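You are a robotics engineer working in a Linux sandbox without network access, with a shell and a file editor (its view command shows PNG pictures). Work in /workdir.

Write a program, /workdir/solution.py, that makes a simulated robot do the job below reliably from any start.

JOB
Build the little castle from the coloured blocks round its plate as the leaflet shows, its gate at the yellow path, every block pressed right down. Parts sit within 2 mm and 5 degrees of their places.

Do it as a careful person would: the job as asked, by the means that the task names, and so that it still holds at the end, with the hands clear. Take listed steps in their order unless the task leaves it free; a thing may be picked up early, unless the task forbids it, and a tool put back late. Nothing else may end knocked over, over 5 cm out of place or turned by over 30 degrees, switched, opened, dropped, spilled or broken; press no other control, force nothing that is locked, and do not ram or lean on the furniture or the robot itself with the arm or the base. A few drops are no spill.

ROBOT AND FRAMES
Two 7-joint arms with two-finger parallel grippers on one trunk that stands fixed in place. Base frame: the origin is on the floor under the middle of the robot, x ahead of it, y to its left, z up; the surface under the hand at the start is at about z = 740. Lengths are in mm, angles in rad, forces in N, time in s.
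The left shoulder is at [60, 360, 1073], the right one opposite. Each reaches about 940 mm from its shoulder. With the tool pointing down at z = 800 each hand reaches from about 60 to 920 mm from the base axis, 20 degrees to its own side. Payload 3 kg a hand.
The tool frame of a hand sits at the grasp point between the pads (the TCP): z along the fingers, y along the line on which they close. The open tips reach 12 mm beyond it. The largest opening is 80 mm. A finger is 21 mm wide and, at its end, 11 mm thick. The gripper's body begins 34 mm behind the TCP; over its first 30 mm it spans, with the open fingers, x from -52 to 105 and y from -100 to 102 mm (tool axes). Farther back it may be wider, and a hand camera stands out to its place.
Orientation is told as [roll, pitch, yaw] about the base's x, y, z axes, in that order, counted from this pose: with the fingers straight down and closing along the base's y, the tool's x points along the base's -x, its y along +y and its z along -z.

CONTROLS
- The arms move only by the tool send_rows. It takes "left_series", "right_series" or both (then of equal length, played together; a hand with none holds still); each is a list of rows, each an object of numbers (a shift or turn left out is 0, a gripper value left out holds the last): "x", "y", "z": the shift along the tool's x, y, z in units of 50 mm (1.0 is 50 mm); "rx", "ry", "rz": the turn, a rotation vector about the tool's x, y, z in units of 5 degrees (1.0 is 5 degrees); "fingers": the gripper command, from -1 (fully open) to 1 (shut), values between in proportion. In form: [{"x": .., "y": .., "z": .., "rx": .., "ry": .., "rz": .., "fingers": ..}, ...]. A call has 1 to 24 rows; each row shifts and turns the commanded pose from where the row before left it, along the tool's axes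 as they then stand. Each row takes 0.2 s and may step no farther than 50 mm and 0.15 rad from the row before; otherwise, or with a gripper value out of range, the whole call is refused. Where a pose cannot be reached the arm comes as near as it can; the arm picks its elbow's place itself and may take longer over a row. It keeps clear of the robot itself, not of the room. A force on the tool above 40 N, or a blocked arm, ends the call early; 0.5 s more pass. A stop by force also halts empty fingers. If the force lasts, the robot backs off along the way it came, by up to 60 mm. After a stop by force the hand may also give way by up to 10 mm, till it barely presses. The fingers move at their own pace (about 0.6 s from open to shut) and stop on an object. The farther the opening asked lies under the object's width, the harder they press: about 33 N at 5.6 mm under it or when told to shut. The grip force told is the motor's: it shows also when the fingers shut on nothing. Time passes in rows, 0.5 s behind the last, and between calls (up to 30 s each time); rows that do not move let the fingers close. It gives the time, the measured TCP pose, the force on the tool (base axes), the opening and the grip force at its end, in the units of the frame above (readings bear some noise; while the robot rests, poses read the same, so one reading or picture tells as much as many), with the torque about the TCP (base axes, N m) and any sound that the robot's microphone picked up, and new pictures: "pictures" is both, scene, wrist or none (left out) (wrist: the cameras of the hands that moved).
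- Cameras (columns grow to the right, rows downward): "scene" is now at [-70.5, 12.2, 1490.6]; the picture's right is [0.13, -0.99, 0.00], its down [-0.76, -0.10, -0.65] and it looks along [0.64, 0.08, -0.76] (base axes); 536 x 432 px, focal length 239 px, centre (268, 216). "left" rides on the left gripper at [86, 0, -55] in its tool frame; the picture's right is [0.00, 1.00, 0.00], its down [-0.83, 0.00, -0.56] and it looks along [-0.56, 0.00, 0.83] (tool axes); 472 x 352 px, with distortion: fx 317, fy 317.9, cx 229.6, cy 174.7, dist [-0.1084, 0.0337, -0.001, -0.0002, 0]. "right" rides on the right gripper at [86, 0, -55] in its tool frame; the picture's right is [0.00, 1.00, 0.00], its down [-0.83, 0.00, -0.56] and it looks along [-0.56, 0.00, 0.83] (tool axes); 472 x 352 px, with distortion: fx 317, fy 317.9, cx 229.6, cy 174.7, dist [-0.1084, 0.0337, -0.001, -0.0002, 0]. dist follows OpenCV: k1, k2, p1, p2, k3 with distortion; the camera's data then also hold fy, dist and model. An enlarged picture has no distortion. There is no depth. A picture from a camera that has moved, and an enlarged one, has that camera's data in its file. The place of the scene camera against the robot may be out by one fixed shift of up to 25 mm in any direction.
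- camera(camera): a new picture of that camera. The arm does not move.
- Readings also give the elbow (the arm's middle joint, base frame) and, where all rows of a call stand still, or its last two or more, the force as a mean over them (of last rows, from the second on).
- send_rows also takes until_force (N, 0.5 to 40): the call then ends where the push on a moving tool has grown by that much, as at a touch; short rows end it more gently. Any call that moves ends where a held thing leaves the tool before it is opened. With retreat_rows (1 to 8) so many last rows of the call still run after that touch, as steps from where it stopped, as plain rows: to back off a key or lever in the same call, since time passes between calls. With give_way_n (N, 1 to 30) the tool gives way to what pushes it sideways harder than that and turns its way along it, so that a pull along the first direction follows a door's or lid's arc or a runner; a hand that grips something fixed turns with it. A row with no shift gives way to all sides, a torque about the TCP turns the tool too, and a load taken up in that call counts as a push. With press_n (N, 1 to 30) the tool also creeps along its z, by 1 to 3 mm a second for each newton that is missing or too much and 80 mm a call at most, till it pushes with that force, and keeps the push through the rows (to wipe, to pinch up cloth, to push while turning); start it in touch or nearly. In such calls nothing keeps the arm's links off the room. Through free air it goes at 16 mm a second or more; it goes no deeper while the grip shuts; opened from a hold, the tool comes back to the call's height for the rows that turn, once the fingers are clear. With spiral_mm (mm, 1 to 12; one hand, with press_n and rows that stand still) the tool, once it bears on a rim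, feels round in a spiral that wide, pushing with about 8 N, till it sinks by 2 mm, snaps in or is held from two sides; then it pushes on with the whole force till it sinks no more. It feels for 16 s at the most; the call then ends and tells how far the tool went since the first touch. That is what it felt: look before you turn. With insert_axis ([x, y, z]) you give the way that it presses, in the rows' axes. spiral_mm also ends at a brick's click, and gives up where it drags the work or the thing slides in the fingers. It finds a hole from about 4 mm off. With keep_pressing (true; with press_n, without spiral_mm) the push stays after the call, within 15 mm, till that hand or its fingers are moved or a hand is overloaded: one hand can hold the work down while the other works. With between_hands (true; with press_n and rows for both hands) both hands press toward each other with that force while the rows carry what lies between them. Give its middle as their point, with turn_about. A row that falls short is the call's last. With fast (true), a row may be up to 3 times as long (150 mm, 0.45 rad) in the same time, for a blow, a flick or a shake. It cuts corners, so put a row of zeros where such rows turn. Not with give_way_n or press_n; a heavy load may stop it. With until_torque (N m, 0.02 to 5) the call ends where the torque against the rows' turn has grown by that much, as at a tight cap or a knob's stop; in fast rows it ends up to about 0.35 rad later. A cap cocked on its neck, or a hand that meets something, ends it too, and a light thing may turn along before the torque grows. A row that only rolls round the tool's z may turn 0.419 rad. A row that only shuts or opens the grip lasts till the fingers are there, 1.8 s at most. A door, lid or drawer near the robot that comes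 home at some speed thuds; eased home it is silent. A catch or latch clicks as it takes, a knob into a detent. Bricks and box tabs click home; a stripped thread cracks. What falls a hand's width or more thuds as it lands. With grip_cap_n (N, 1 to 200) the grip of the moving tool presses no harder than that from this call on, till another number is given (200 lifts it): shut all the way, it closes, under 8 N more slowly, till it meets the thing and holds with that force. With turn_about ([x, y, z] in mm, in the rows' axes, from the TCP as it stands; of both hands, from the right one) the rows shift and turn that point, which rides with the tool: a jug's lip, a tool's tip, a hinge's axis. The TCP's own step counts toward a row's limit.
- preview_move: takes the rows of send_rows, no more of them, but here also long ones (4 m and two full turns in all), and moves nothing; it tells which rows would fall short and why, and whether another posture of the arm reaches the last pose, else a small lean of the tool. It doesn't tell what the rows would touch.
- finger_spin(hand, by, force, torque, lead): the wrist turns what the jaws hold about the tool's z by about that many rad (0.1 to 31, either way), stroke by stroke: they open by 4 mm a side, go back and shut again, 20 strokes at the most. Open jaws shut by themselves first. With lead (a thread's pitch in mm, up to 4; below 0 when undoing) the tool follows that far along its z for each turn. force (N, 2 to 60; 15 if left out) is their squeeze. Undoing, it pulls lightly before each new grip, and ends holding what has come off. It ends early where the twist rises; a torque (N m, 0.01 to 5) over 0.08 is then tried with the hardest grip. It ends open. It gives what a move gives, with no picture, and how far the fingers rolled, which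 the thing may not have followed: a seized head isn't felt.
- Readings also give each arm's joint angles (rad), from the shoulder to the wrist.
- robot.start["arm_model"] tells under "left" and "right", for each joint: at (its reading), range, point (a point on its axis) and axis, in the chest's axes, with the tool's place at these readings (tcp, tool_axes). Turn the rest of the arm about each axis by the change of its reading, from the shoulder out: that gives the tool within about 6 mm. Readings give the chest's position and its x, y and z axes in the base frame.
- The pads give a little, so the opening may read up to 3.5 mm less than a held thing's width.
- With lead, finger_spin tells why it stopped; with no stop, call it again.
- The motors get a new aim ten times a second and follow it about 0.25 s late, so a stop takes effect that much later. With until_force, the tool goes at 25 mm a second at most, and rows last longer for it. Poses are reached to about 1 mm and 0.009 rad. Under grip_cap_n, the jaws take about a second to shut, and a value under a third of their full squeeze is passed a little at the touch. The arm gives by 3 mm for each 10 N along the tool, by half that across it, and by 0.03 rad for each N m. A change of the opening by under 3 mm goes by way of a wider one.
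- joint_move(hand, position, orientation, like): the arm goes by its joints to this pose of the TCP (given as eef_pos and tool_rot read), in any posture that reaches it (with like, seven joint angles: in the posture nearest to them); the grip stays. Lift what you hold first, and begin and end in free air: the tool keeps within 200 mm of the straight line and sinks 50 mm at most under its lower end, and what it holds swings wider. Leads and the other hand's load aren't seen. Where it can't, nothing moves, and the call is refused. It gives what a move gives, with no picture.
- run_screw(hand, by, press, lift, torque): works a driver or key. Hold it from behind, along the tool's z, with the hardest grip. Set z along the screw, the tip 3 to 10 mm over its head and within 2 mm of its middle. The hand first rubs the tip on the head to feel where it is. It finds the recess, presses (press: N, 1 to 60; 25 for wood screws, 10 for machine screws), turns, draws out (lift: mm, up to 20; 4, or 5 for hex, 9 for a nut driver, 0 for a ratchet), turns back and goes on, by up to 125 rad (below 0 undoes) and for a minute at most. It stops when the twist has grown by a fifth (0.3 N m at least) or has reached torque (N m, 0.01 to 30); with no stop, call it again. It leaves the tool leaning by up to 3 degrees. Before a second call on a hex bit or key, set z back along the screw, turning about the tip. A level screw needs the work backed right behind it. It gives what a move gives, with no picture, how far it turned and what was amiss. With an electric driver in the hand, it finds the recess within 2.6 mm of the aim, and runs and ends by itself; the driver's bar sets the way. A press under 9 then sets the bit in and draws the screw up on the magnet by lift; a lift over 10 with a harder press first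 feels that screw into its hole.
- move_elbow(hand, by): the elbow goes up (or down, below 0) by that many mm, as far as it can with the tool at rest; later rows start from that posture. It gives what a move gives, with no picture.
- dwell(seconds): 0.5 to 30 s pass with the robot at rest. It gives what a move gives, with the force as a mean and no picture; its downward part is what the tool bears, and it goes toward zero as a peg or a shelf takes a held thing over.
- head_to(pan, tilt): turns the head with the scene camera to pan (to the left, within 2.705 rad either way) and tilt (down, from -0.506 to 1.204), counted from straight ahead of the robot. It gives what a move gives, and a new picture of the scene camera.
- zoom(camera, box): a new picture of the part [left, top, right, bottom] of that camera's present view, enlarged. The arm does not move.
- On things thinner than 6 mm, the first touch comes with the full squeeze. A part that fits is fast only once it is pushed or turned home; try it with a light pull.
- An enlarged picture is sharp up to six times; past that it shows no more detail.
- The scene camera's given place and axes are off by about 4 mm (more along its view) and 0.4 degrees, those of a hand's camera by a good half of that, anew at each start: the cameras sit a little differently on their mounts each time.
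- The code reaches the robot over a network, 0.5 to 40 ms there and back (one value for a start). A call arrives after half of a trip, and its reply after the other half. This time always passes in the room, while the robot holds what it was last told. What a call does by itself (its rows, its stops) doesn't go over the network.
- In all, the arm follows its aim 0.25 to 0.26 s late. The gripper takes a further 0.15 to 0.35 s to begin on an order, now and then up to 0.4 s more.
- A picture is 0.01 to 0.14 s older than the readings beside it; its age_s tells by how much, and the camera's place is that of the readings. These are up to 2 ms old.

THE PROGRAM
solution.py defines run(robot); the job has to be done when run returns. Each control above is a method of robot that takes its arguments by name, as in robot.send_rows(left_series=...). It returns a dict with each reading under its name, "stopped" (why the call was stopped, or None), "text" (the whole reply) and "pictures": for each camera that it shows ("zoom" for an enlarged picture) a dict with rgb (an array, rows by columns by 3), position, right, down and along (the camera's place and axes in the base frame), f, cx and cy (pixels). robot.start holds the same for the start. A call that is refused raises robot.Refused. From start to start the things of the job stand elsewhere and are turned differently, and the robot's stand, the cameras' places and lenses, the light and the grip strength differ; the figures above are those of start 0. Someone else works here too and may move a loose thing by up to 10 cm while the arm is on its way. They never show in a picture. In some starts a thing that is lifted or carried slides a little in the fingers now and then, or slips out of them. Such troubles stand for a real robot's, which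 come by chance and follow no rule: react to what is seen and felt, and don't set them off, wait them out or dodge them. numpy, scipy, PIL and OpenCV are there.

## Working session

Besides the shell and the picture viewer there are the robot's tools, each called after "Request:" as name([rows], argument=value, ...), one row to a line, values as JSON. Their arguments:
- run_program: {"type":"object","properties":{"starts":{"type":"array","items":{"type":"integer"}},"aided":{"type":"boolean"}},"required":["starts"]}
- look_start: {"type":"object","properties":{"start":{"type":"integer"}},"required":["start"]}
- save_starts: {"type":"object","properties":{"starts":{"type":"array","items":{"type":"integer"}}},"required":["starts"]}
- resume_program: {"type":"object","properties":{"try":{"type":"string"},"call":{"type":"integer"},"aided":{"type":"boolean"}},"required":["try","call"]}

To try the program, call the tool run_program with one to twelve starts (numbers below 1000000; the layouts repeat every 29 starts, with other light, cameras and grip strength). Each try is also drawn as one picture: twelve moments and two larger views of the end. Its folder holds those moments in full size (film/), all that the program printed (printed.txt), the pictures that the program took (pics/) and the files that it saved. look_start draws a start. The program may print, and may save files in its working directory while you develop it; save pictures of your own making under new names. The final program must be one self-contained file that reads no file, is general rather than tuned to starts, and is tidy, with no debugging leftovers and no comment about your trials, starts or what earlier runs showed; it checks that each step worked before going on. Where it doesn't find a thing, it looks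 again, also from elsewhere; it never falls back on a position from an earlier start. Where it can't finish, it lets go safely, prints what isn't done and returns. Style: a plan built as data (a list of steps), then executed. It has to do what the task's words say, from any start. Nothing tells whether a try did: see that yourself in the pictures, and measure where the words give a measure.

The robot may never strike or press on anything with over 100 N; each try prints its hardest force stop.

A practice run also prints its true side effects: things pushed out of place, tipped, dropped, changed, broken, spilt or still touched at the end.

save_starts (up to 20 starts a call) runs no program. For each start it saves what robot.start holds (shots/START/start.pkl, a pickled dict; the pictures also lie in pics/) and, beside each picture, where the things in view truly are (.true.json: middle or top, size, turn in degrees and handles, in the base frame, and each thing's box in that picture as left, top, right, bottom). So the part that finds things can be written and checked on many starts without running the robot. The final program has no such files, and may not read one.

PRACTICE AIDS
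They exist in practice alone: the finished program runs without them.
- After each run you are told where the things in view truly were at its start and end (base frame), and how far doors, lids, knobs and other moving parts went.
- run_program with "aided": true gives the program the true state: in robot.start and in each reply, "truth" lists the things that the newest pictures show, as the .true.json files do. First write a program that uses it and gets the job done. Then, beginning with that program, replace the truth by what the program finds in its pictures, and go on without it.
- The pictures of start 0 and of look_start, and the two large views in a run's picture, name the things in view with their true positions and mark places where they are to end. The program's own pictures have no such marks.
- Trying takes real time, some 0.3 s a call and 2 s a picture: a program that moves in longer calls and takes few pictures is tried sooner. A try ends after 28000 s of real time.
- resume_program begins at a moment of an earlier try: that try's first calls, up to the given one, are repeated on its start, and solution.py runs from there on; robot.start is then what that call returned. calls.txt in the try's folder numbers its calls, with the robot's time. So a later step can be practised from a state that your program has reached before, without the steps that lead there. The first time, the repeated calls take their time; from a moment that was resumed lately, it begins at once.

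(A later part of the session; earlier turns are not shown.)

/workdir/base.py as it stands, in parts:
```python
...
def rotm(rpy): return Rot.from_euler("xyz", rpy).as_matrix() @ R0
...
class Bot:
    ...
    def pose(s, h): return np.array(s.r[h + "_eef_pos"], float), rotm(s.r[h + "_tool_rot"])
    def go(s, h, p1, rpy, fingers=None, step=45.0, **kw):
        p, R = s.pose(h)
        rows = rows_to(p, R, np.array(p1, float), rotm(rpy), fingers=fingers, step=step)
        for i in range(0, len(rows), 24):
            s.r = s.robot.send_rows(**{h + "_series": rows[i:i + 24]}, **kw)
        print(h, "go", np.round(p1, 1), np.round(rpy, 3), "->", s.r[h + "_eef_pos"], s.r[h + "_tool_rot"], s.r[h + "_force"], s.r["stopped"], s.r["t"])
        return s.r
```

Request:
run_program(starts=[0], aided=true)

```text
start 0: the program ran to its end; ended at 43 s after 35 calls; force stops 0; side effects: none; picture: runs/006_start0/film.png
truly, at the start (base frame, mm): three-stud castle block middle [720.0, 294.0, 769.0], turned -69.0 degrees; three-stud castle block middle [706.0, -397.0, 769.0], turned 137.0 degrees; three-stud castle block middle [505.0, -219.0, 769.0], turned -98.0 degrees; three-stud castle block middle [449.0, 474.0, 769.0], turned 31.0 degrees; two-stud castle block middle [443.0, -200.0, 769.0], turned -94.0 degrees; two-stud castle block middle [743.0, 103.0, 769.0], turned -98.0 degrees; one-stud castle block middle [464.0, 248.0, 769.0], turned -79.0 degrees; one-stud castle block middle [702.0, -70.0, 769.0], turned 105.0 degrees; two-stud castle block middle [591.0, 336.0, 769.0], turned -80.0 degrees; two-stud castle block middle [402.0, -301.0, 769.0], turned 46.0 degrees; four-stud castle block middle [729.0, -185.0, 769.0], turned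 -67.0 degrees; two-stud castle block middle [629.0, 153.0, 769.0], turned -93.0 degrees; two-stud castle block middle [629.0, 31.0, 769.0], turned -86.0 degrees; one-stud castle block middle [608.0, -96.0, 769.0], turned -109.0 degrees; one-stud castle block middle [383.0, 314.0, 769.0], turned -134.0 degrees; two-stud castle block middle [672.0, 460.0, 769.0], turned -75.0 degrees
truly, at the end (base frame, mm): three-stud castle block middle [706.0, -397.0, 769.0], turned 137.0 degrees; three-stud castle block middle [505.0, -219.0, 769.0], turned -98.0 degrees; three-stud castle block middle [449.0, 474.0, 769.0], turned 31.0 degrees; two-stud castle block middle [443.0, -200.0, 769.0], turned -94.0 degrees; two-stud castle block middle [743.0, 103.0, 769.0], turned -98.0 degrees; one-stud castle block middle [464.0, 248.0, 769.0], turned -79.0 degrees; one-stud castle block middle [702.0, -70.0, 769.0], turned 105.0 degrees; two-stud castle block middle [402.0, -301.0, 769.0], turned 46.0 degrees; four-stud castle block middle [729.0, -185.0, 769.0], turned -67.0 degrees; two-stud castle block middle [629.0, 153.0, 769.0], turned -93.0 degrees; two-stud castle block middle [629.0, 31.0, 769.0], turned -86.0 degrees; one-stud castle block middle [608.0, -96.0, 769.0], turned -109.0 degrees; one-stud castle block middle [383.0, 314.0, 769.0], turned -134.0 degrees; one-stud castle block middle [620.0, -265.0, 769.0], turned -69.0 degrees
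, 'text', 'right hand would fall short', 'truth', 'pictures']) right hand would fall short: row 1 (row 1: the arm is stretched; short by 85.0 mm and 0.0 rad; no clear posture reaches the last pose from here)
dict_keys(['stopped', 'text', 'every row is in reach', 'truth', 'pictures']) every row is in reach
dict_keys(['stopped', 'text', 'every row is in reach', 'truth', 'pictures']) every row is in reach
right go [531.1  40.  981.6] [0.    0.596 0.   ] -> [529.9, 39.1, 981.7] [0.0, 0.593, 0.002] [0.4, -0.3, 0.5] None 3.0
right go [408.  40. 939.] [0 0 0] -> [409.1, 41.8, 938.9] [0.0, 0.0, -0.004] [-0.4, -0.6, -0.2] None 4.5
right go [489.9 -42.  939. ] [0.   0.   1.57] -> [489.5, -41.9, 939.9] [0.003, -0.002, 1.576] [0.4, 0.5, 0.6] None 7.5
right go [490.   64.8 914.7] [0.   0.5  1.57] -> [491.4, 64.2, 914.0] [-0.007, 0.501, 1.558] [-0.5, 0.7, -0.1] None 8.9
right go [523.8  35.2 932.9] [0.  0.2 3. ] -> [523.9, 35.3, 932.8] [0.0, 0.199, 3.009] [0.3, 0.6, -0.7] None 11.7
right go [530.8  40.  851.5] [0.    0.596 0.   ] -> [529.4, 40.2, 851.8] [0.002, 0.606, -0.002] [-1.2, 0.3, 0.2] None 16.7
right go [490.  14. 856.] [0.   0.   1.57] -> [490.6, 13.4, 855.0] [-0.007, -0.002, 1.573] [-0.6, 0.8, -0.4] None 19.7
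right go [ 505 -219  850] [0.    0.    1.431] -> [503.1, -219.1, 851.3] [0.0, -0.004, 1.433] [-1.0, 0.2, 0.2] None 21.4
right go [ 443 -200  850] [0.    0.    1.501] -> [444.5, -199.8, 849.8] [0.003, 0.009, 1.496] [-0.2, -0.6, -0.2] None 22.4
right go [608 -96 850] [0.    0.    1.239] -> [608.5, -96.5, 850.6] [0.004, -0.003, 1.241] [-0.7, 0.0, -0.8] None 23.9
right go [ 402 -301  850] [0.    0.    0.803] -> [400.6, -300.6, 848.9] [-0.005, -0.003, 0.801] [1.0, 0.4, 0.2] None 25.9
right go [ 706 -397  850] [0.    0.    2.391] -> [705.8, -394.9, 851.4] [0.005, -0.002, 2.395] [0.6, 0.9, 0.5] None 28.9
right go [ 729 -185  850] [0.    0.    1.972] -> [730.6, -187.6, 851.4] [-0.004, 0.003, 1.97] [0.9, -0.4, -0.2] None 30.4
right go [ 400 -100 1000] [0 0 0] -> [398.4, -99.9, 998.7] [0.002, -0.004, -0.003] [0.3, 0.7, -0.9] None 34.0
right go [ 450    0 1080] [ 0. -1.  0.] -> [452.6, 0.9, 1079.3] [0.001, -0.997, 0.0] [-0.4, 0.2, 0.6] None 36.1
right go [ 400 -200  950] [0 0 0] -> [398.4, -199.3, 949.6] [0.002, 0.005, 0.004] [0.0, -0.3, 0.7] None 38.6
left go [400 200 950] [0 0 0] -> [398.5, 201.1, 949.5] [0.005, 0.002, 0.002] [-0.1, -0.2, 1.1] None 40.5
left go [400 120 950] [-1.  0. -0.] -> [401.2, 119.2, 949.0] [-1.002, -0.004, -0.003] [0.4, 0.9, 0.1] None 42.8
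```

```bash
cd /workdir; python3 -c "
import pickle, cv2, numpy as np
D=pickle.load(open('runs/006_start0/data.pkl','rb'))
ims=[list(d['r']['pictures'].values())[0]['rgb'][:,:,::-1] for d in D if d['tag'] in('plate','block')]
ims=ims[:12]
cv2.imwrite('tmp/m.png',np.vstack([np.hstack(ims[i*3:i*3+3]) for i in range(4)]))
np.set_printoptions(precision=4,suppress=True,linewidth=200)
from base import *
for d in D:
    r=d['r'];p=list(r['pictures'].values())[0]
    if 'right_eef_pos' in r:
        R=rotm(r['right_tool_rot'])
        print(d['tag'],r['t'],R.T@(p['position']-r['right_eef_pos']),R.T@p['along'],R.T@p['right'],p['age_s'])
    else: print(d['tag'],p['position'],p['along'],p['f'],p['cx'],p['cy'],p['age_s'],list(r.keys()))
"; ls runs/006_start0/pics | tail -5
```

```text
plate 3.0 [ 85.0624  -0.8202 -54.8228] [-0.5604 -0.0014  0.8282] [-0.0014  1.      0.0007] 0.023
plate_again [ 489.9   38.2 1074.8] [ 0.002  -0.0013 -1.    ] 317.0 229.6 174.7 0.043 ['stopped', 'text', 'taken', 'truth', 'pictures']
plate 4.5 [ 85.5957  -1.2424 -54.5   ] [-0.5607 -0.0012  0.828 ] [-0.0001  1.      0.0013] 0.045
plate_again [323.4  40.9 993.4] [ 0.5607 -0.0036 -0.828 ] 317.0 229.6 174.7 0.032 ['stopped', 'text', 'taken', 'truth', 'pictures']
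plate 7.5 [ 86.6957  -0.3855 -54.2749] [-0.5614  0.0002  0.8275] [-0.0017  1.     -0.0013] 0.017
plate_again [ 490.4 -128.7  994. ] [-0.0051  0.5629 -0.8265] 317.0 229.6 174.7 0.047 ['stopped', 'text', 'taken', 'truth', 'pictures']
plate 8.9 [ 86.5114  -0.2169 -53.8684] [-0.5609  0.0017  0.8278] [ 0.0004  1.     -0.0017] 0.015
plate_again [ 490.6   14.5 1002.6] [ 0.0051  0.0942 -0.9955] 317.0 229.6 174.7 0.045 ['stopped', 'text', 'taken', 'truth', 'pictures']
plate 11.7 [ 85.8851   0.6974 -54.395 ] [-0.5628  0.001   0.8266] [-0.001   1.     -0.0019] 0.03
plate_again [ 596.7   24.8 1003.1] [-0.385   0.0503 -0.9215] 317.0 229.6 174.7 0.017 ['stopped', 'text', 'taken', 'truth', 'pictures']
plate 16.7 [ 85.1959  -0.969  -54.4758] [-0.5622 -0.0015  0.8271] [-0.0013  1.      0.0009] 0.042
plate_again [490.4  39.1 945.1] [-0.0089  0.0003 -1.    ] 317.0 229.6 174.7 0.029 ['stopped', 'text', 'taken', 'truth', 'pictures']
plate 19.7 [ 86.4923  -0.4884 -54.171 ] [-0.5615  0.0014  0.8275] [-0.0009  1.     -0.0023] 0.014
plate_again [490.8 -73.2 909.1] [ 0.0034  0.5632 -0.8264] 317.0 229.6 174.7 0.044 ['stopped', 'text', 'taken', 'truth', 'pictures']
block 21.4 [ 86.6185  -0.6339 -54.5469] [-0.5613  0.0002  0.8276] [-0.0006  1.     -0.0006] 0.014
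blockzoom [ 491.8 -305.1  905.5] [ 0.0776  0.5589 -0.8256] 728.3 234.9 268.8 0.044 ['stopped', 'text', '2.30 times; it has an f, cx and cy of its own', 'truth', 'pictures']
block 22.4 [ 86.58    -0.5714 -54.525 ] [-0.5619 -0.      0.8272] [-0.0012  1.     -0.0008] 0.045
blockzoom [ 438.8 -285.6  905.2] [ 0.0387  0.5532 -0.8321] 728.3 234.9 268.8 0.041 ['stopped', 'text', '2.30 times; it has an f, cx and cy of its own', 'truth', 'pictures']
block 23.9 [ 86.2587  -0.5087 -54.5615] [-0.5615 -0.0006  0.8275] [-0.002   1.     -0.0007] 0.021
blockzoom [ 581.3 -178.3  904.8] [ 0.1806  0.5348 -0.8255] 728.3 234.9 268.8 0.018 ['stopped', 'text', '2.30 times; it has an f, cx and cy of its own', 'truth', 'pictures']
block 25.9 [ 86.1974  -0.9737 -54.0546] [-0.5621  0.0003  0.8271] [-0.0007  1.     -0.0008] 0.032
blockzoom [ 341.  -363.1  902.8] [ 0.3953  0.4024 -0.8257] 728.3 234.9 268.8 0.018 ['stopped', 'text', '2.30 times; it has an f, cx and cy of its own', 'truth', 'pictures']
block 28.9 [ 86.4968   0.5207 -54.3712] [-0.5618  0.0002  0.8273] [-0.001   1.     -0.0007] 0.037
blockzoom [ 769.1 -454.1  905.6] [-0.4157  0.3798 -0.8264] 728.3 234.9 268.8 0.033 ['stopped', 'text', '2.30 times; it has an f, cx and cy of its own', 'truth', 'pictures']
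block 30.4 [ 86.7238   0.1573 -54.2411] [-0.5611  0.0011  0.8278] [-0.0014  1.     -0.0024] 0.026
blockzoom [ 764.  -267.4  905.8] [-0.2155  0.5158 -0.8292] 728.3 234.9 268.8 0.023 ['stopped', 'text', '2.30 times; it has an f, cx and cy of its own', 'truth', 'pictures']
037_scene.png
040_left.json
040_left.png
040_scene.json
040_scene.png
```

View /workdir/tmp/m.png

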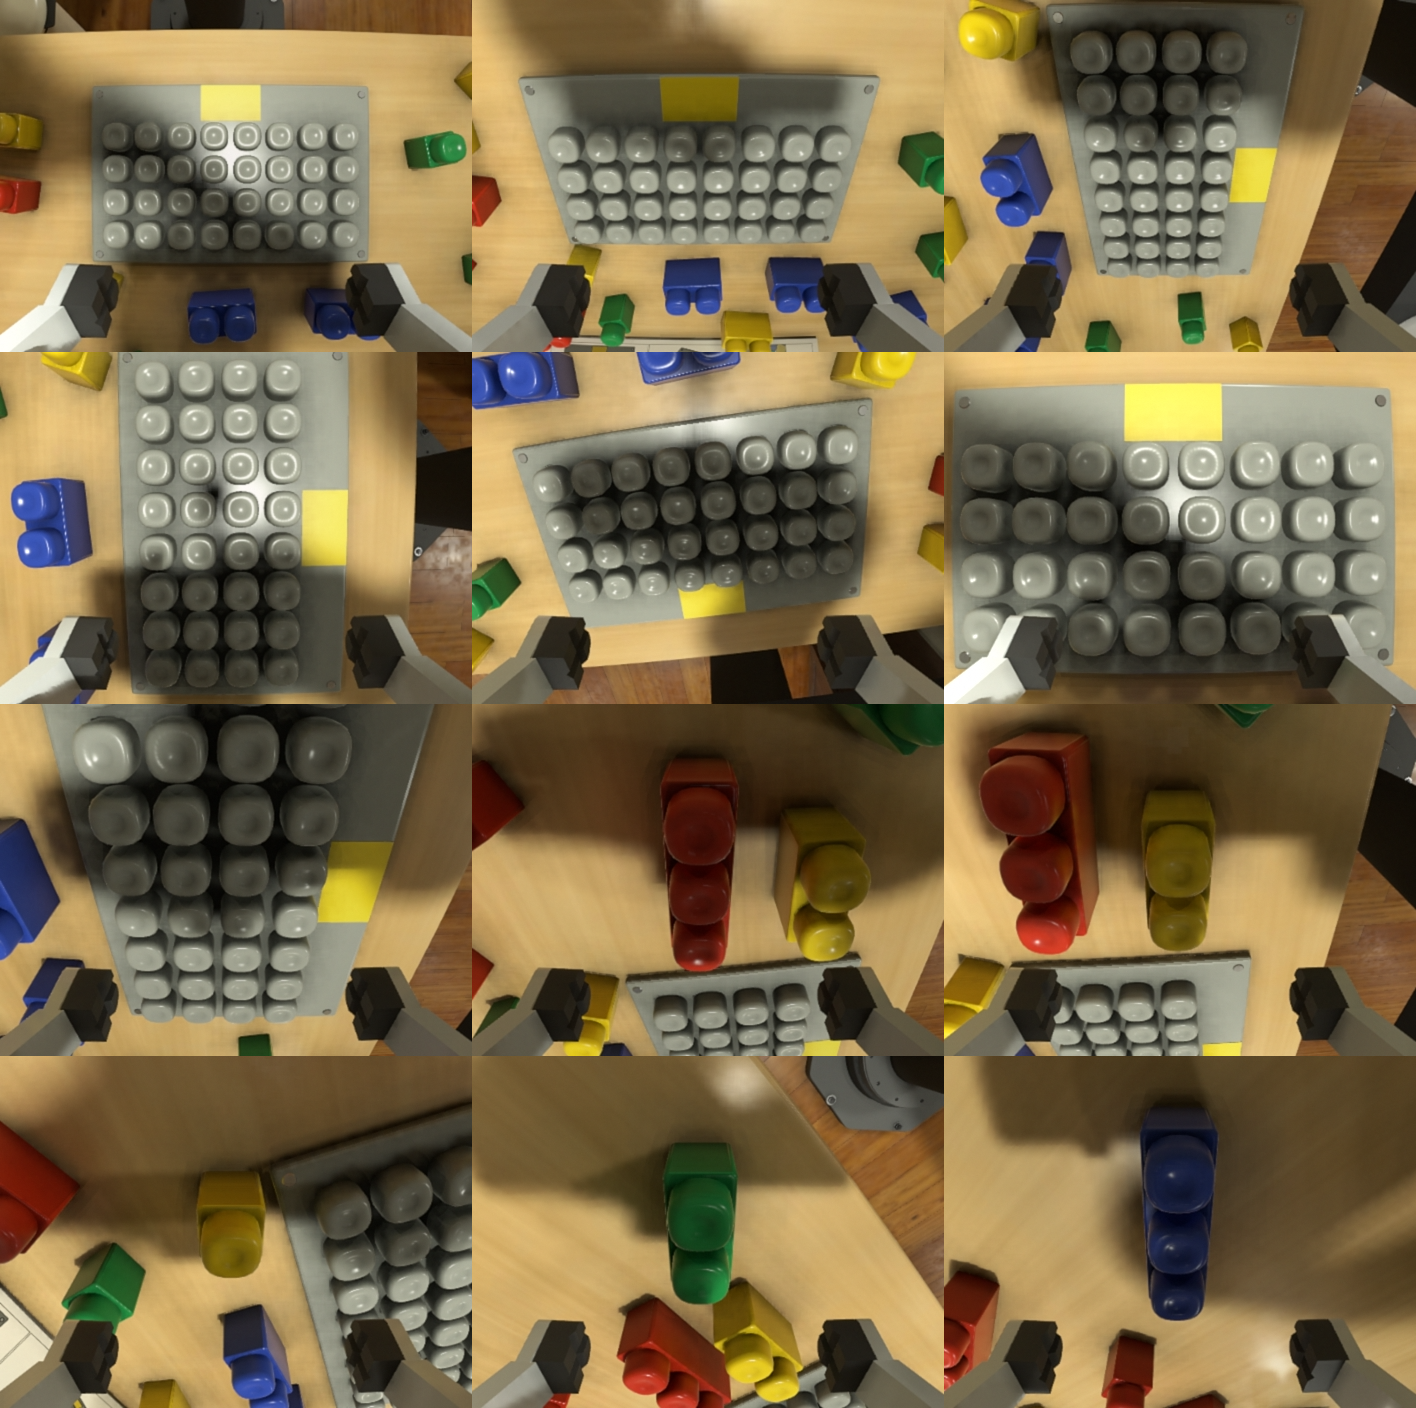

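```bash
cd /workdir; cat base.py > solution.py; cat >> solution.py <<'E'
def run(robot):
    b = Bot(robot)
    D = []
    def snap(pt, half, tag):
        p = robot.start["pictures"]["scene"]
        d = np.array(pt) - p["position"]; z = d @ p["along"]
        u, v = d @ p["right"] / z * p["f"] + p["cx"], d @ p["down"] / z * p["f"] + p["cy"]
        s = half / z * p["f"]
        r = robot.zoom(camera="scene", box=[u - s * 1.24, v - s, u + s * 1.24, v + s])
        D.append(dict(tag=tag, pose=b.pose("right"), pic=r["pictures"]["zoom"]))
    b.go("left", [400, 520, 1050], [0, 0, 0])
    h = "right"
    b.go(h, [430, -50, 1050], [0, 0, 0])
    b.go(h, [400, 0, 1050], [0, -0.8, 0])
    snap([380, 0, 1075], 110, "front")
    b.go(h, [400, 0, 1050], [0, -0.8, 0], fingers=0.0)
    snap([395, 0, 1055], 60, "front")
    R = Rot.from_euler("y", -0.8).as_matrix() @ Rot.from_euler("z", 1.57).as_matrix()
    b.go(h, [400, 0, 1050], Rot.from_matrix(R).as_euler("xyz"))
    snap([360, 0, 1090], 130, "side")
    R = Rot.from_euler("y", -0.8).as_matrix() @ Rot.from_euler("z", 3.0).as_matrix()
    b.go(h, [400, 0, 1050], Rot.from_matrix(R).as_euler("xyz"), fingers=-1)
    snap([390, 0, 1060], 80, "back")
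    b.go(h, [400, -100, 1050], [0, 0, 1.5])
    b.go(h, [600, -400, 1050], [0, 0, 1.5])
    b.go(h, [830, -350, 900], [0, -0.3, 1.5], pictures="wrist")
    D.append(dict(tag="leaf", pose=b.pose("right"), pic=b.r["pictures"]["right"]))
    b.go(h, [780, -330, 850], [0, -0.6, 1.5], pictures="wrist")
    D.append(dict(tag="leaf", pose=b.pose("right"), pic=b.r["pictures"]["right"]))
    pickle.dump(D, open("data.pkl", "wb"))
E
```

```text
(no output)
```

Request:
run_program(starts=[0])

```text
start 0: the program ran to its end; ended at 21 s after 14 calls; force stops 0; side effects: none; picture: runs/007_start0/film.png
truly, at the start (base frame, mm): three-stud castle block middle [720.0, 294.0, 769.0], turned -69.0 degrees; three-stud castle block middle [706.0, -397.0, 769.0], turned 137.0 degrees; three-stud castle block middle [505.0, -219.0, 769.0], turned -98.0 degrees; three-stud castle block middle [449.0, 474.0, 769.0], turned 31.0 degrees; two-stud castle block middle [443.0, -200.0, 769.0], turned -94.0 degrees; two-stud castle block middle [743.0, 103.0, 769.0], turned -98.0 degrees; one-stud castle block middle [464.0, 248.0, 769.0], turned -79.0 degrees; one-stud castle block middle [702.0, -70.0, 769.0], turned 105.0 degrees; two-stud castle block middle [591.0, 336.0, 769.0], turned -80.0 degrees; two-stud castle block middle [402.0, -301.0, 769.0], turned 46.0 degrees; four-stud castle block middle [729.0, -185.0, 769.0], turned -67.0 degrees; two-stud castle block middle [629.0, 153.0, 769.0], turned -93.0 degrees; two-stud castle block middle [629.0, 31.0, 769.0], turned -86.0 degrees; one-stud castle block middle [608.0, -96.0, 769.0], turned -109.0 degrees; one-stud castle block middle [383.0, 314.0, 769.0], turned -134.0 degrees; two-stud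 castle block middle [672.0, 460.0, 769.0], turned -75.0 degrees
truly, at the end (base frame, mm): three-stud castle block middle [720.0, 294.0, 769.0], turned -69.0 degrees; three-stud castle block middle [706.0, -397.0, 769.0], turned 137.0 degrees; three-stud castle block middle [505.0, -219.0, 769.0], turned -98.0 degrees; three-stud castle block middle [449.0, 474.0, 769.0], turned 31.0 degrees; two-stud castle block middle [443.0, -200.0, 769.0], turned -94.0 degrees; two-stud castle block middle [743.0, 103.0, 769.0], turned -98.0 degrees; one-stud castle block middle [464.0, 248.0, 769.0], turned -79.0 degrees; one-stud castle block middle [702.0, -70.0, 769.0], turned 105.0 degrees; two-stud castle block middle [591.0, 336.0, 769.0], turned -80.0 degrees; two-stud castle block middle [402.0, -301.0, 769.0], turned 46.0 degrees; four-stud castle block middle [729.0, -185.0, 769.0], turned -67.0 degrees; two-stud castle block middle [629.0, 153.0, 769.0], turned -93.0 degrees; two-stud castle block middle [629.0, 31.0, 769.0], turned -86.0 degrees; one-stud castle block middle [608.0, -96.0, 769.0], turned -109.0 degrees; one-stud castle block middle [383.0, 314.0, 769.0], turned -134.0 degrees; two-stud castle block middle [672.0, 460.0, 769.0], turned -75.0 degrees
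left go [ 400  520 1050] [0 0 0] -> [400.5, 521.0, 1051.6] [-0.003, 0.0, -0.002] [-0.3, -0.5, 0.2] None 1.6
right go [ 430  -50 1050] [0 0 0] -> [430.6, -52.3, 1047.4] [0.002, -0.004, 0.0] [1.0, -0.6, 0.2] None 2.9
right go [ 400    0 1050] [ 0.  -0.8  0. ] -> [399.3, 1.4, 1051.2] [-0.009, -0.796, 0.002] [0.6, 0.0, -0.1] None 4.6
right go [ 400    0 1050] [ 0.  -0.8  0. ] -> [399.9, 0.9, 1050.3] [0.005, -0.801, 0.002] [-0.9, 0.1, 0.2] None 5.9
right go [ 400    0 1050] [-8.00e-01 -1.00e-03  1.57e+00] -> [399.3, 0.3, 1050.2] [-0.8, 0.004, 1.571] [-0.5, -0.6, -0.2] None 8.8
right go [ 400    0 1050] [-0.144  0.79   2.94 ] -> [400.4, 0.6, 1050.5] [-0.145, 0.792, 2.943] [0.0, 0.4, 0.1] None 11.6
right go [ 400 -100 1050] [0.  0.  1.5] -> [400.1, -102.0, 1049.9] [0.007, -0.011, 1.491] [-0.2, -0.8, 0.0] None 14.5
right go [ 600 -400 1050] [0.  0.  1.5] -> [600.2, -398.1, 1052.3] [0.0, 0.002, 1.503] [1.0, 0.2, 0.0] None 16.7
right go [ 830 -350  900] [ 0.  -0.3  1.5] -> [832.0, -350.7, 903.2] [-0.007, -0.295, 1.501] [0.0, 0.6, 0.3] None 19.4
right go [ 780 -330  850] [ 0.  -0.6  1.5] -> [779.9, -329.3, 847.9] [0.009, -0.6, 1.498] [0.0, 0.2, 0.2] None 21.2
```

```bash
cd /workdir; python3 -c "
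import pickle, cv2, numpy as np, glob
D=pickle.load(open(sorted(glob.glob('runs/*/data.pkl'))[-1],'rb'))
ims=[]
for d in D:
    p=d['pic'];im=p['rgb'][:,:,::-1].copy()
    t,R=d['pose']
    def pr(q):
        e=t+R@np.array(q,float)-p['position'];z=e@p['along']
        return (int(e@p['right']/z*p['f']+p['cx']),int(e@p['down']/z*p['f']+p['cy']))
    if d['tag']!='leaf':
      for z in (12,0,-20,-34,-64,-100):
        if d['tag']=='side':
            cv2.line(im,pr([-52,0,z]),pr([105,0,z]),(0,255,0),1)
            for x in (-50,0,50,100): cv2.circle(im,pr([x,0,z]),2,(0,0,255),-1)
        else:
            for y in range(-100,101,10): cv2.circle(im,pr([0,y,z]),1+(y%50==0),(0,0,255),-1)
    ims.append(cv2.resize(im,(670,540)))
cv2.imwrite('tmp/m.png',np.vstack([np.hstack(ims[i*2:i*2+2]) for i in range(3)]))
"
```

```text
(no output)
```

View /workdir/tmp/m.png

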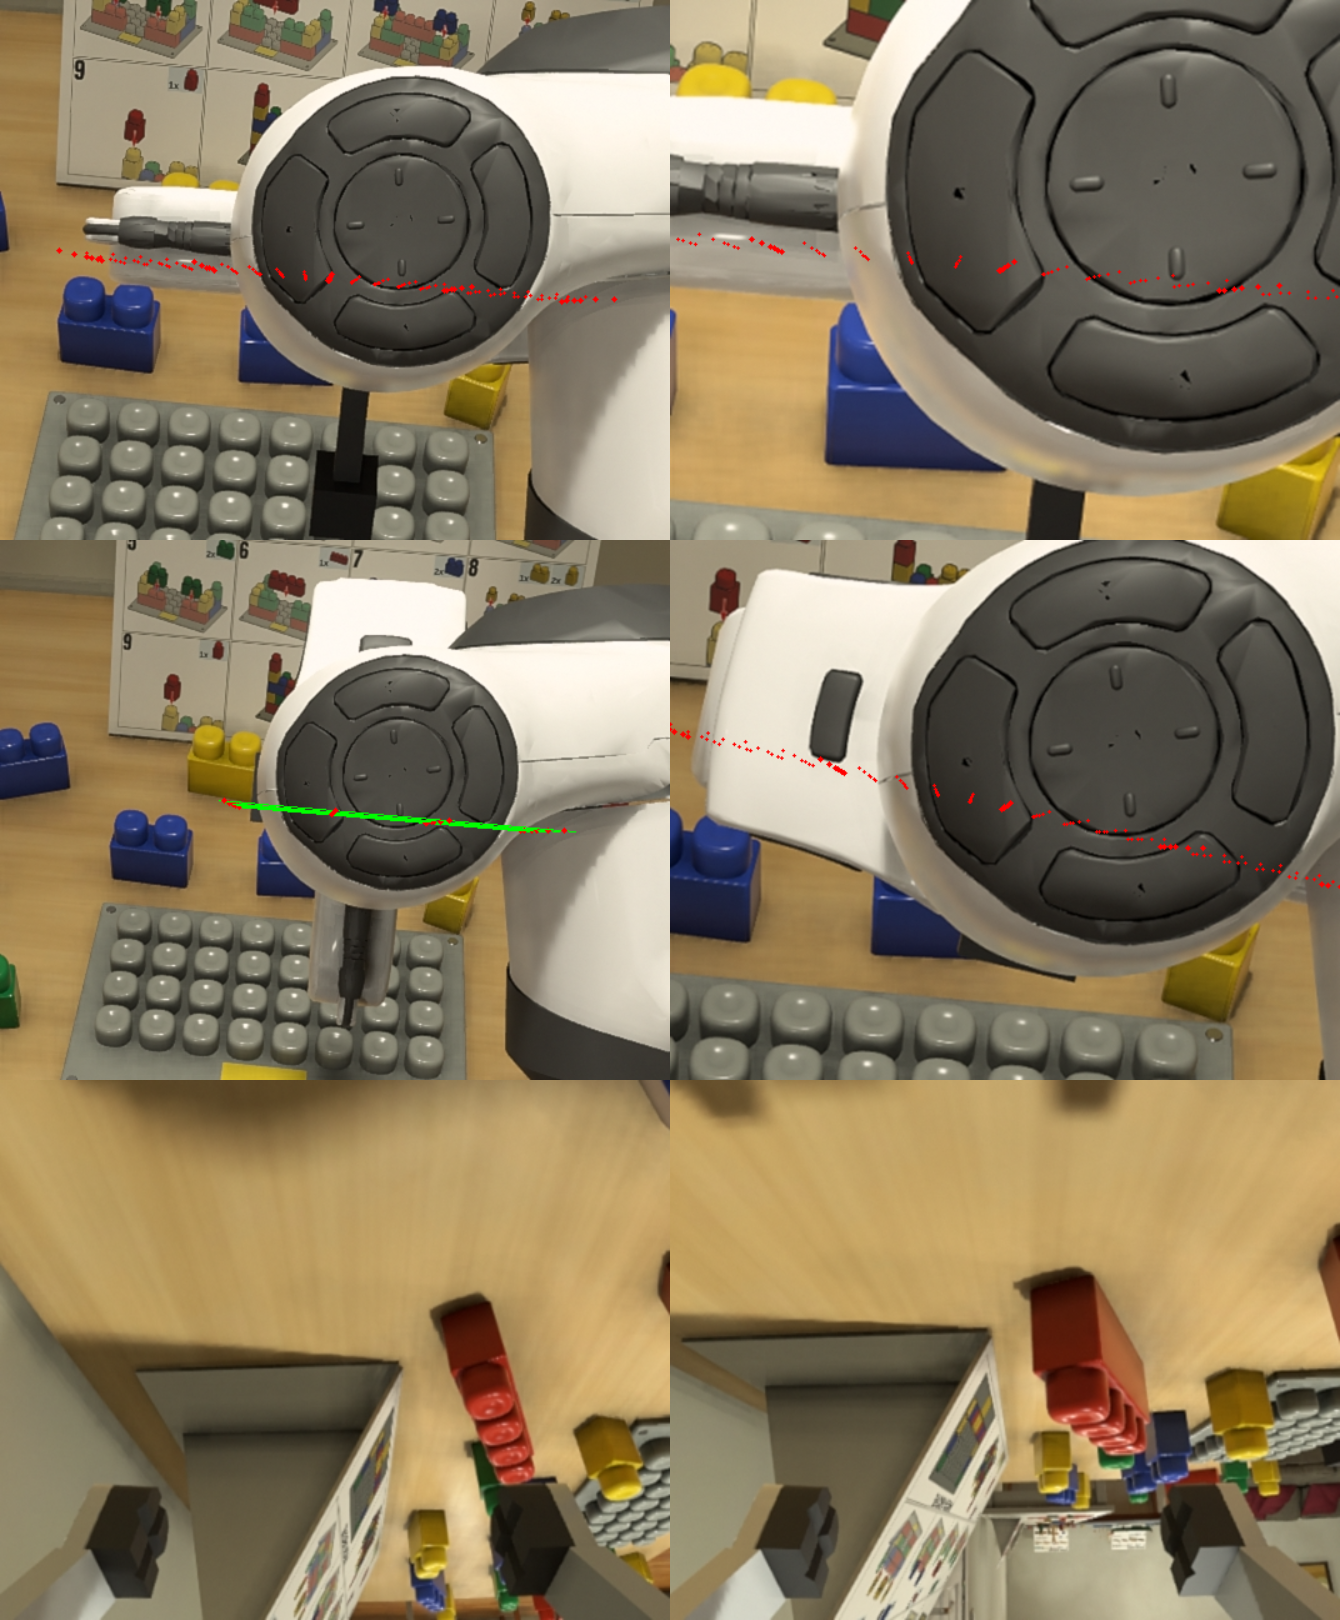

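```bash
cd /workdir; cat base.py > solution.py; cat >> solution.py <<'E'
def run(robot):
    b = Bot(robot)
    D = []
    def snap(pt, half, tag):
        p = robot.start["pictures"]["scene"]
        d = np.array(pt) - p["position"]; z = d @ p["along"]
        u, v = d @ p["right"] / z * p["f"] + p["cx"], d @ p["down"] / z * p["f"] + p["cy"]
        s = half / z * p["f"]
        r = robot.zoom(camera="scene", box=[u - s * 1.24, v - s, u + s * 1.24, v + s])
        D.append(dict(tag=tag, pose=b.pose("right"), pic=r["pictures"]["zoom"]))
    b.go("left", [400, 520, 1050], [0, 0, 0])
    h = "right"
    b.go(h, [430, -50, 1050], [0, 0, 0])
    b.go(h, [330, 0, 1020], [0, 0.7, 0])
    snap([360, 0, 1050], 110, "front")
    b.go(h, [330, 0, 1020], [0, 0.7, 0], fingers=0.0)
    snap([340, 0, 1030], 60, "front")
    R = Rot.from_euler("y", 0.7).as_matrix() @ Rot.from_euler("z", 1.57).as_matrix()
    b.go(h, [330, 0, 1020], Rot.from_matrix(R).as_euler("xyz"))
    snap([370, 0, 1070], 130, "side")
    R = Rot.from_euler("y", 0.7).as_matrix() @ Rot.from_euler("z", 3.0).as_matrix()
    b.go(h, [330, 0, 1020], Rot.from_matrix(R).as_euler("xyz"), fingers=-1)
    snap([345, 0, 1035], 80, "back")
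    pickle.dump(D, open("data.pkl", "wb"))
E
```

```text
(no output)
```

Request:
run_program(starts=[0])

```text
start 0: the program ran to its end; ended at 12 s after 10 calls; force stops 0; side effects: none; picture: runs/008_start0/film.png
truly, at the start (base frame, mm): three-stud castle block middle [720.0, 294.0, 769.0], turned -69.0 degrees; three-stud castle block middle [706.0, -397.0, 769.0], turned 137.0 degrees; three-stud castle block middle [505.0, -219.0, 769.0], turned -98.0 degrees; three-stud castle block middle [449.0, 474.0, 769.0], turned 31.0 degrees; two-stud castle block middle [443.0, -200.0, 769.0], turned -94.0 degrees; two-stud castle block middle [743.0, 103.0, 769.0], turned -98.0 degrees; one-stud castle block middle [464.0, 248.0, 769.0], turned -79.0 degrees; one-stud castle block middle [702.0, -70.0, 769.0], turned 105.0 degrees; two-stud castle block middle [591.0, 336.0, 769.0], turned -80.0 degrees; two-stud castle block middle [402.0, -301.0, 769.0], turned 46.0 degrees; four-stud castle block middle [729.0, -185.0, 769.0], turned -67.0 degrees; two-stud castle block middle [629.0, 153.0, 769.0], turned -93.0 degrees; two-stud castle block middle [629.0, 31.0, 769.0], turned -86.0 degrees; one-stud castle block middle [608.0, -96.0, 769.0], turned -109.0 degrees; one-stud castle block middle [383.0, 314.0, 769.0], turned -134.0 degrees; two-stud castle block middle [672.0, 460.0, 769.0], turned -75.0 degrees
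truly, at the end (base frame, mm): three-stud castle block middle [720.0, 294.0, 769.0], turned -69.0 degrees; three-stud castle block middle [706.0, -397.0, 769.0], turned 137.0 degrees; three-stud castle block middle [505.0, -219.0, 769.0], turned -98.0 degrees; three-stud castle block middle [449.0, 474.0, 769.0], turned 31.0 degrees; two-stud castle block middle [443.0, -200.0, 769.0], turned -94.0 degrees; two-stud castle block middle [743.0, 103.0, 769.0], turned -98.0 degrees; one-stud castle block middle [464.0, 248.0, 769.0], turned -79.0 degrees; one-stud castle block middle [702.0, -70.0, 769.0], turned 105.0 degrees; two-stud castle block middle [591.0, 336.0, 769.0], turned -80.0 degrees; two-stud castle block middle [402.0, -301.0, 769.0], turned 46.0 degrees; four-stud castle block middle [729.0, -185.0, 769.0], turned -67.0 degrees; two-stud castle block middle [629.0, 153.0, 769.0], turned -93.0 degrees; two-stud castle block middle [629.0, 31.0, 769.0], turned -86.0 degrees; one-stud castle block middle [608.0, -96.0, 769.0], turned -109.0 degrees; one-stud castle block middle [383.0, 314.0, 769.0], turned -134.0 degrees; two-stud castle block middle [672.0, 460.0, 769.0], turned -75.0 degrees
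left go [ 400  520 1050] [0 0 0] -> [400.7, 521.3, 1051.2] [-0.002, 0.0, 0.0] [0.2, 0.1, 0.3] None 1.7
right go [ 430  -50 1050] [0 0 0] -> [429.8, -52.6, 1048.2] [0.002, -0.002, 0.0] [-0.6, 0.2, -0.1] None 3.2
right go [ 330    0 1020] [0.  0.7 0. ] -> [329.6, 2.6, 1021.1] [-0.005, 0.702, 0.0] [0.2, 0.4, 0.0] None 4.9
right go [ 330    0 1020] [0.  0.7 0. ] -> [330.3, -0.4, 1019.2] [0.007, 0.704, -0.001] [-1.2, 0.8, 0.1] None 6.2
right go [ 330    0 1020] [7.00e-01 1.00e-03 1.57e+00] -> [329.7, 0.5, 1020.7] [0.693, 0.002, 1.571] [0.4, 0.6, 0.6] None 9.1
right go [ 330    0 1020] [ 0.118 -0.692  2.957] -> [330.0, -0.4, 1020.6] [0.115, -0.691, 2.962] [0.5, -0.2, 0.1] None 11.9
```

```bash
cd /workdir; python3 -c "
import pickle, cv2, numpy as np, glob
D=pickle.load(open(sorted(glob.glob('runs/*/data.pkl'))[-1],'rb'))
ims=[]
for d in D:
    p=d['pic'];im=p['rgb'][:,:,::-1].copy()
    t,R=d['pose']
    def pr(q):
        e=t+R@np.array(q,float)-p['position'];z=e@p['along']
        return (int(e@p['right']/z*p['f']+p['cx']),int(e@p['down']/z*p['f']+p['cy']))
    if d['tag']!='leaf':
      for z in (12,0,-20,-34,-64,-100):
        if d['tag']=='side':
            for x in range(-50,111,10): cv2.circle(im,pr([x,0,z]),1+(x%50==0),(0,0,255),-1)
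        else:
            for y in range(-100,101,10): cv2.circle(im,pr([0,y,z]),1+(y%50==0),(0,0,255),-1)
    ims.append(cv2.resize(im,(670,540)))
cv2.imwrite('tmp/m.png',np.vstack([np.hstack(ims[i*2:i*2+2]) for i in range(2)]))
"
```

```text
(no output)
```

View /workdir/tmp/m.png

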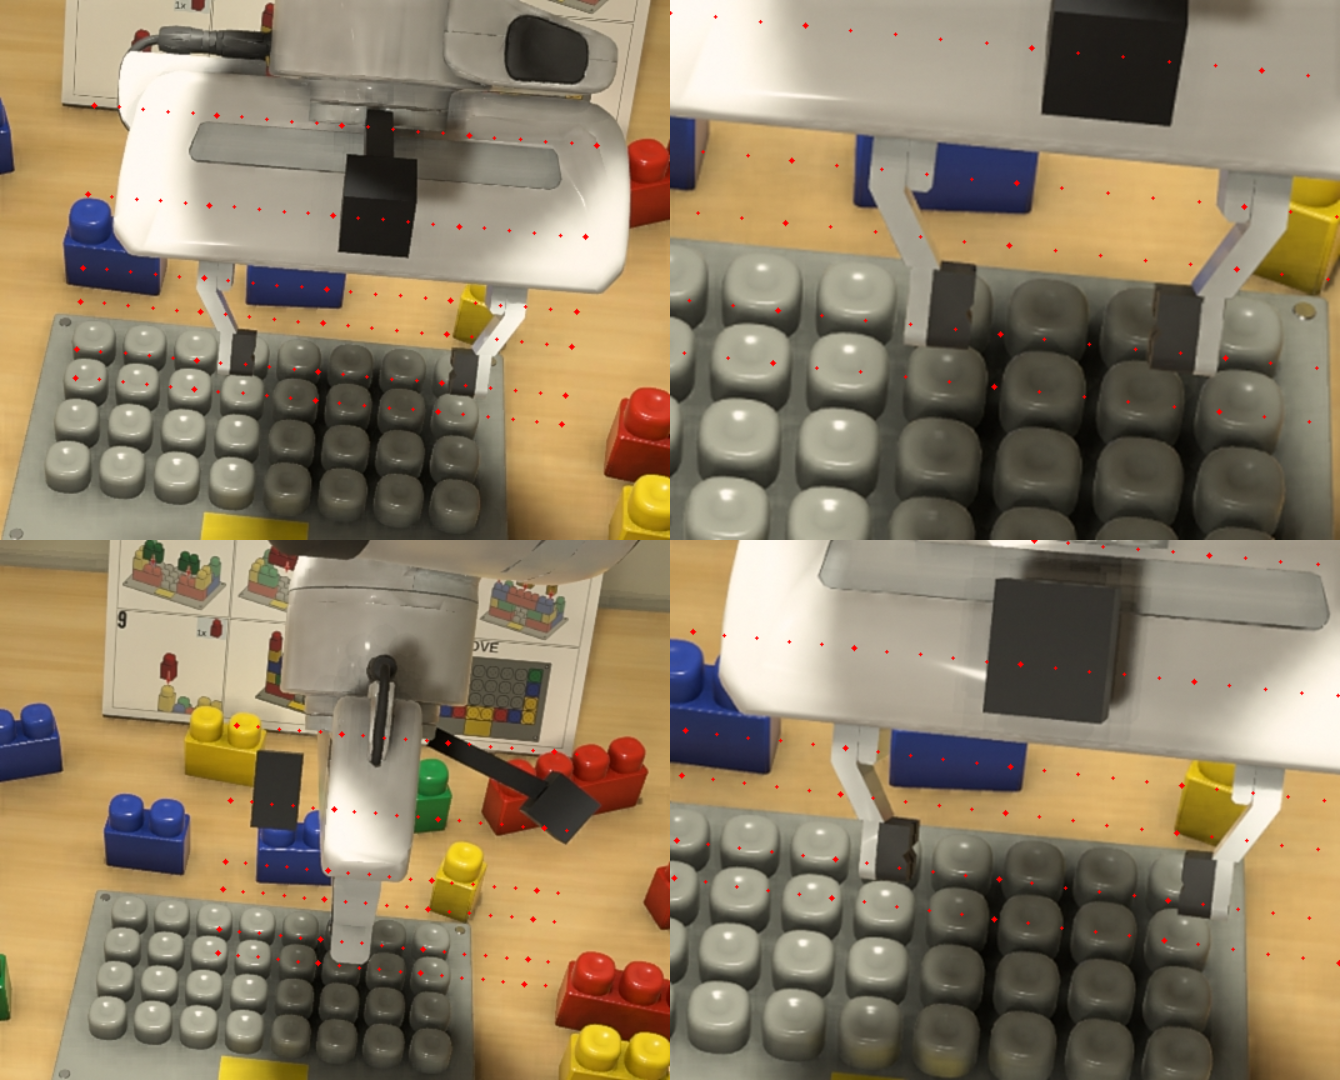

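```bash
cd /workdir
python3 -c "import matplotlib; print(matplotlib.__version__)"; cat > tmp/col.py <<'E'
import pickle, cv2, numpy as np
ims=[]
for s in range(20):
    d=pickle.load(open(f'shots/{s}/start.pkl','rb'))
    for c in ('left','right'):
        im=cv2.GaussianBlur(d['pictures'][c]['rgb'].astype('f4'),(0,0),0.8)+4
        L=np.log(im); a=L[...,0]-L[...,1]; b=L[...,1]-L[...,2]
        ok=im.max(2)>30
        H,_,_=np.histogram2d(-b[ok],a[ok],bins=(180,180),range=((-2.5,1.5),(-2,2)))
        v=cv2.applyColorMap(np.clip(np.log1p(H)*35,0,255).astype('u1'),cv2.COLORMAP_INFERNO)
        cv2.line(v,(90,0),(90,180),(80,80,80)); cv2.line(v,(0,112),(180,112),(80,80,80)); cv2.line(v,(0,67),(180,67),(50,50,50))
        cv2.putText(v,f'{s}{c[0]}',(3,15),0,.5,(255,255,255))
        ims.append(v)
cv2.imwrite('tmp/m.png',np.vstack([np.hstack(ims[i*8:i*8+8]) for i in range(5)]))
E
python3 tmp/col.py
```

```text
Traceback (most recent call last):
  File "<string>", line 1, in <module>
    import matplotlib; print(matplotlib.__version__)
    ^^^^^^^^^^^^^^^^^
ModuleNotFoundError: No module named 'matplotlib'
```

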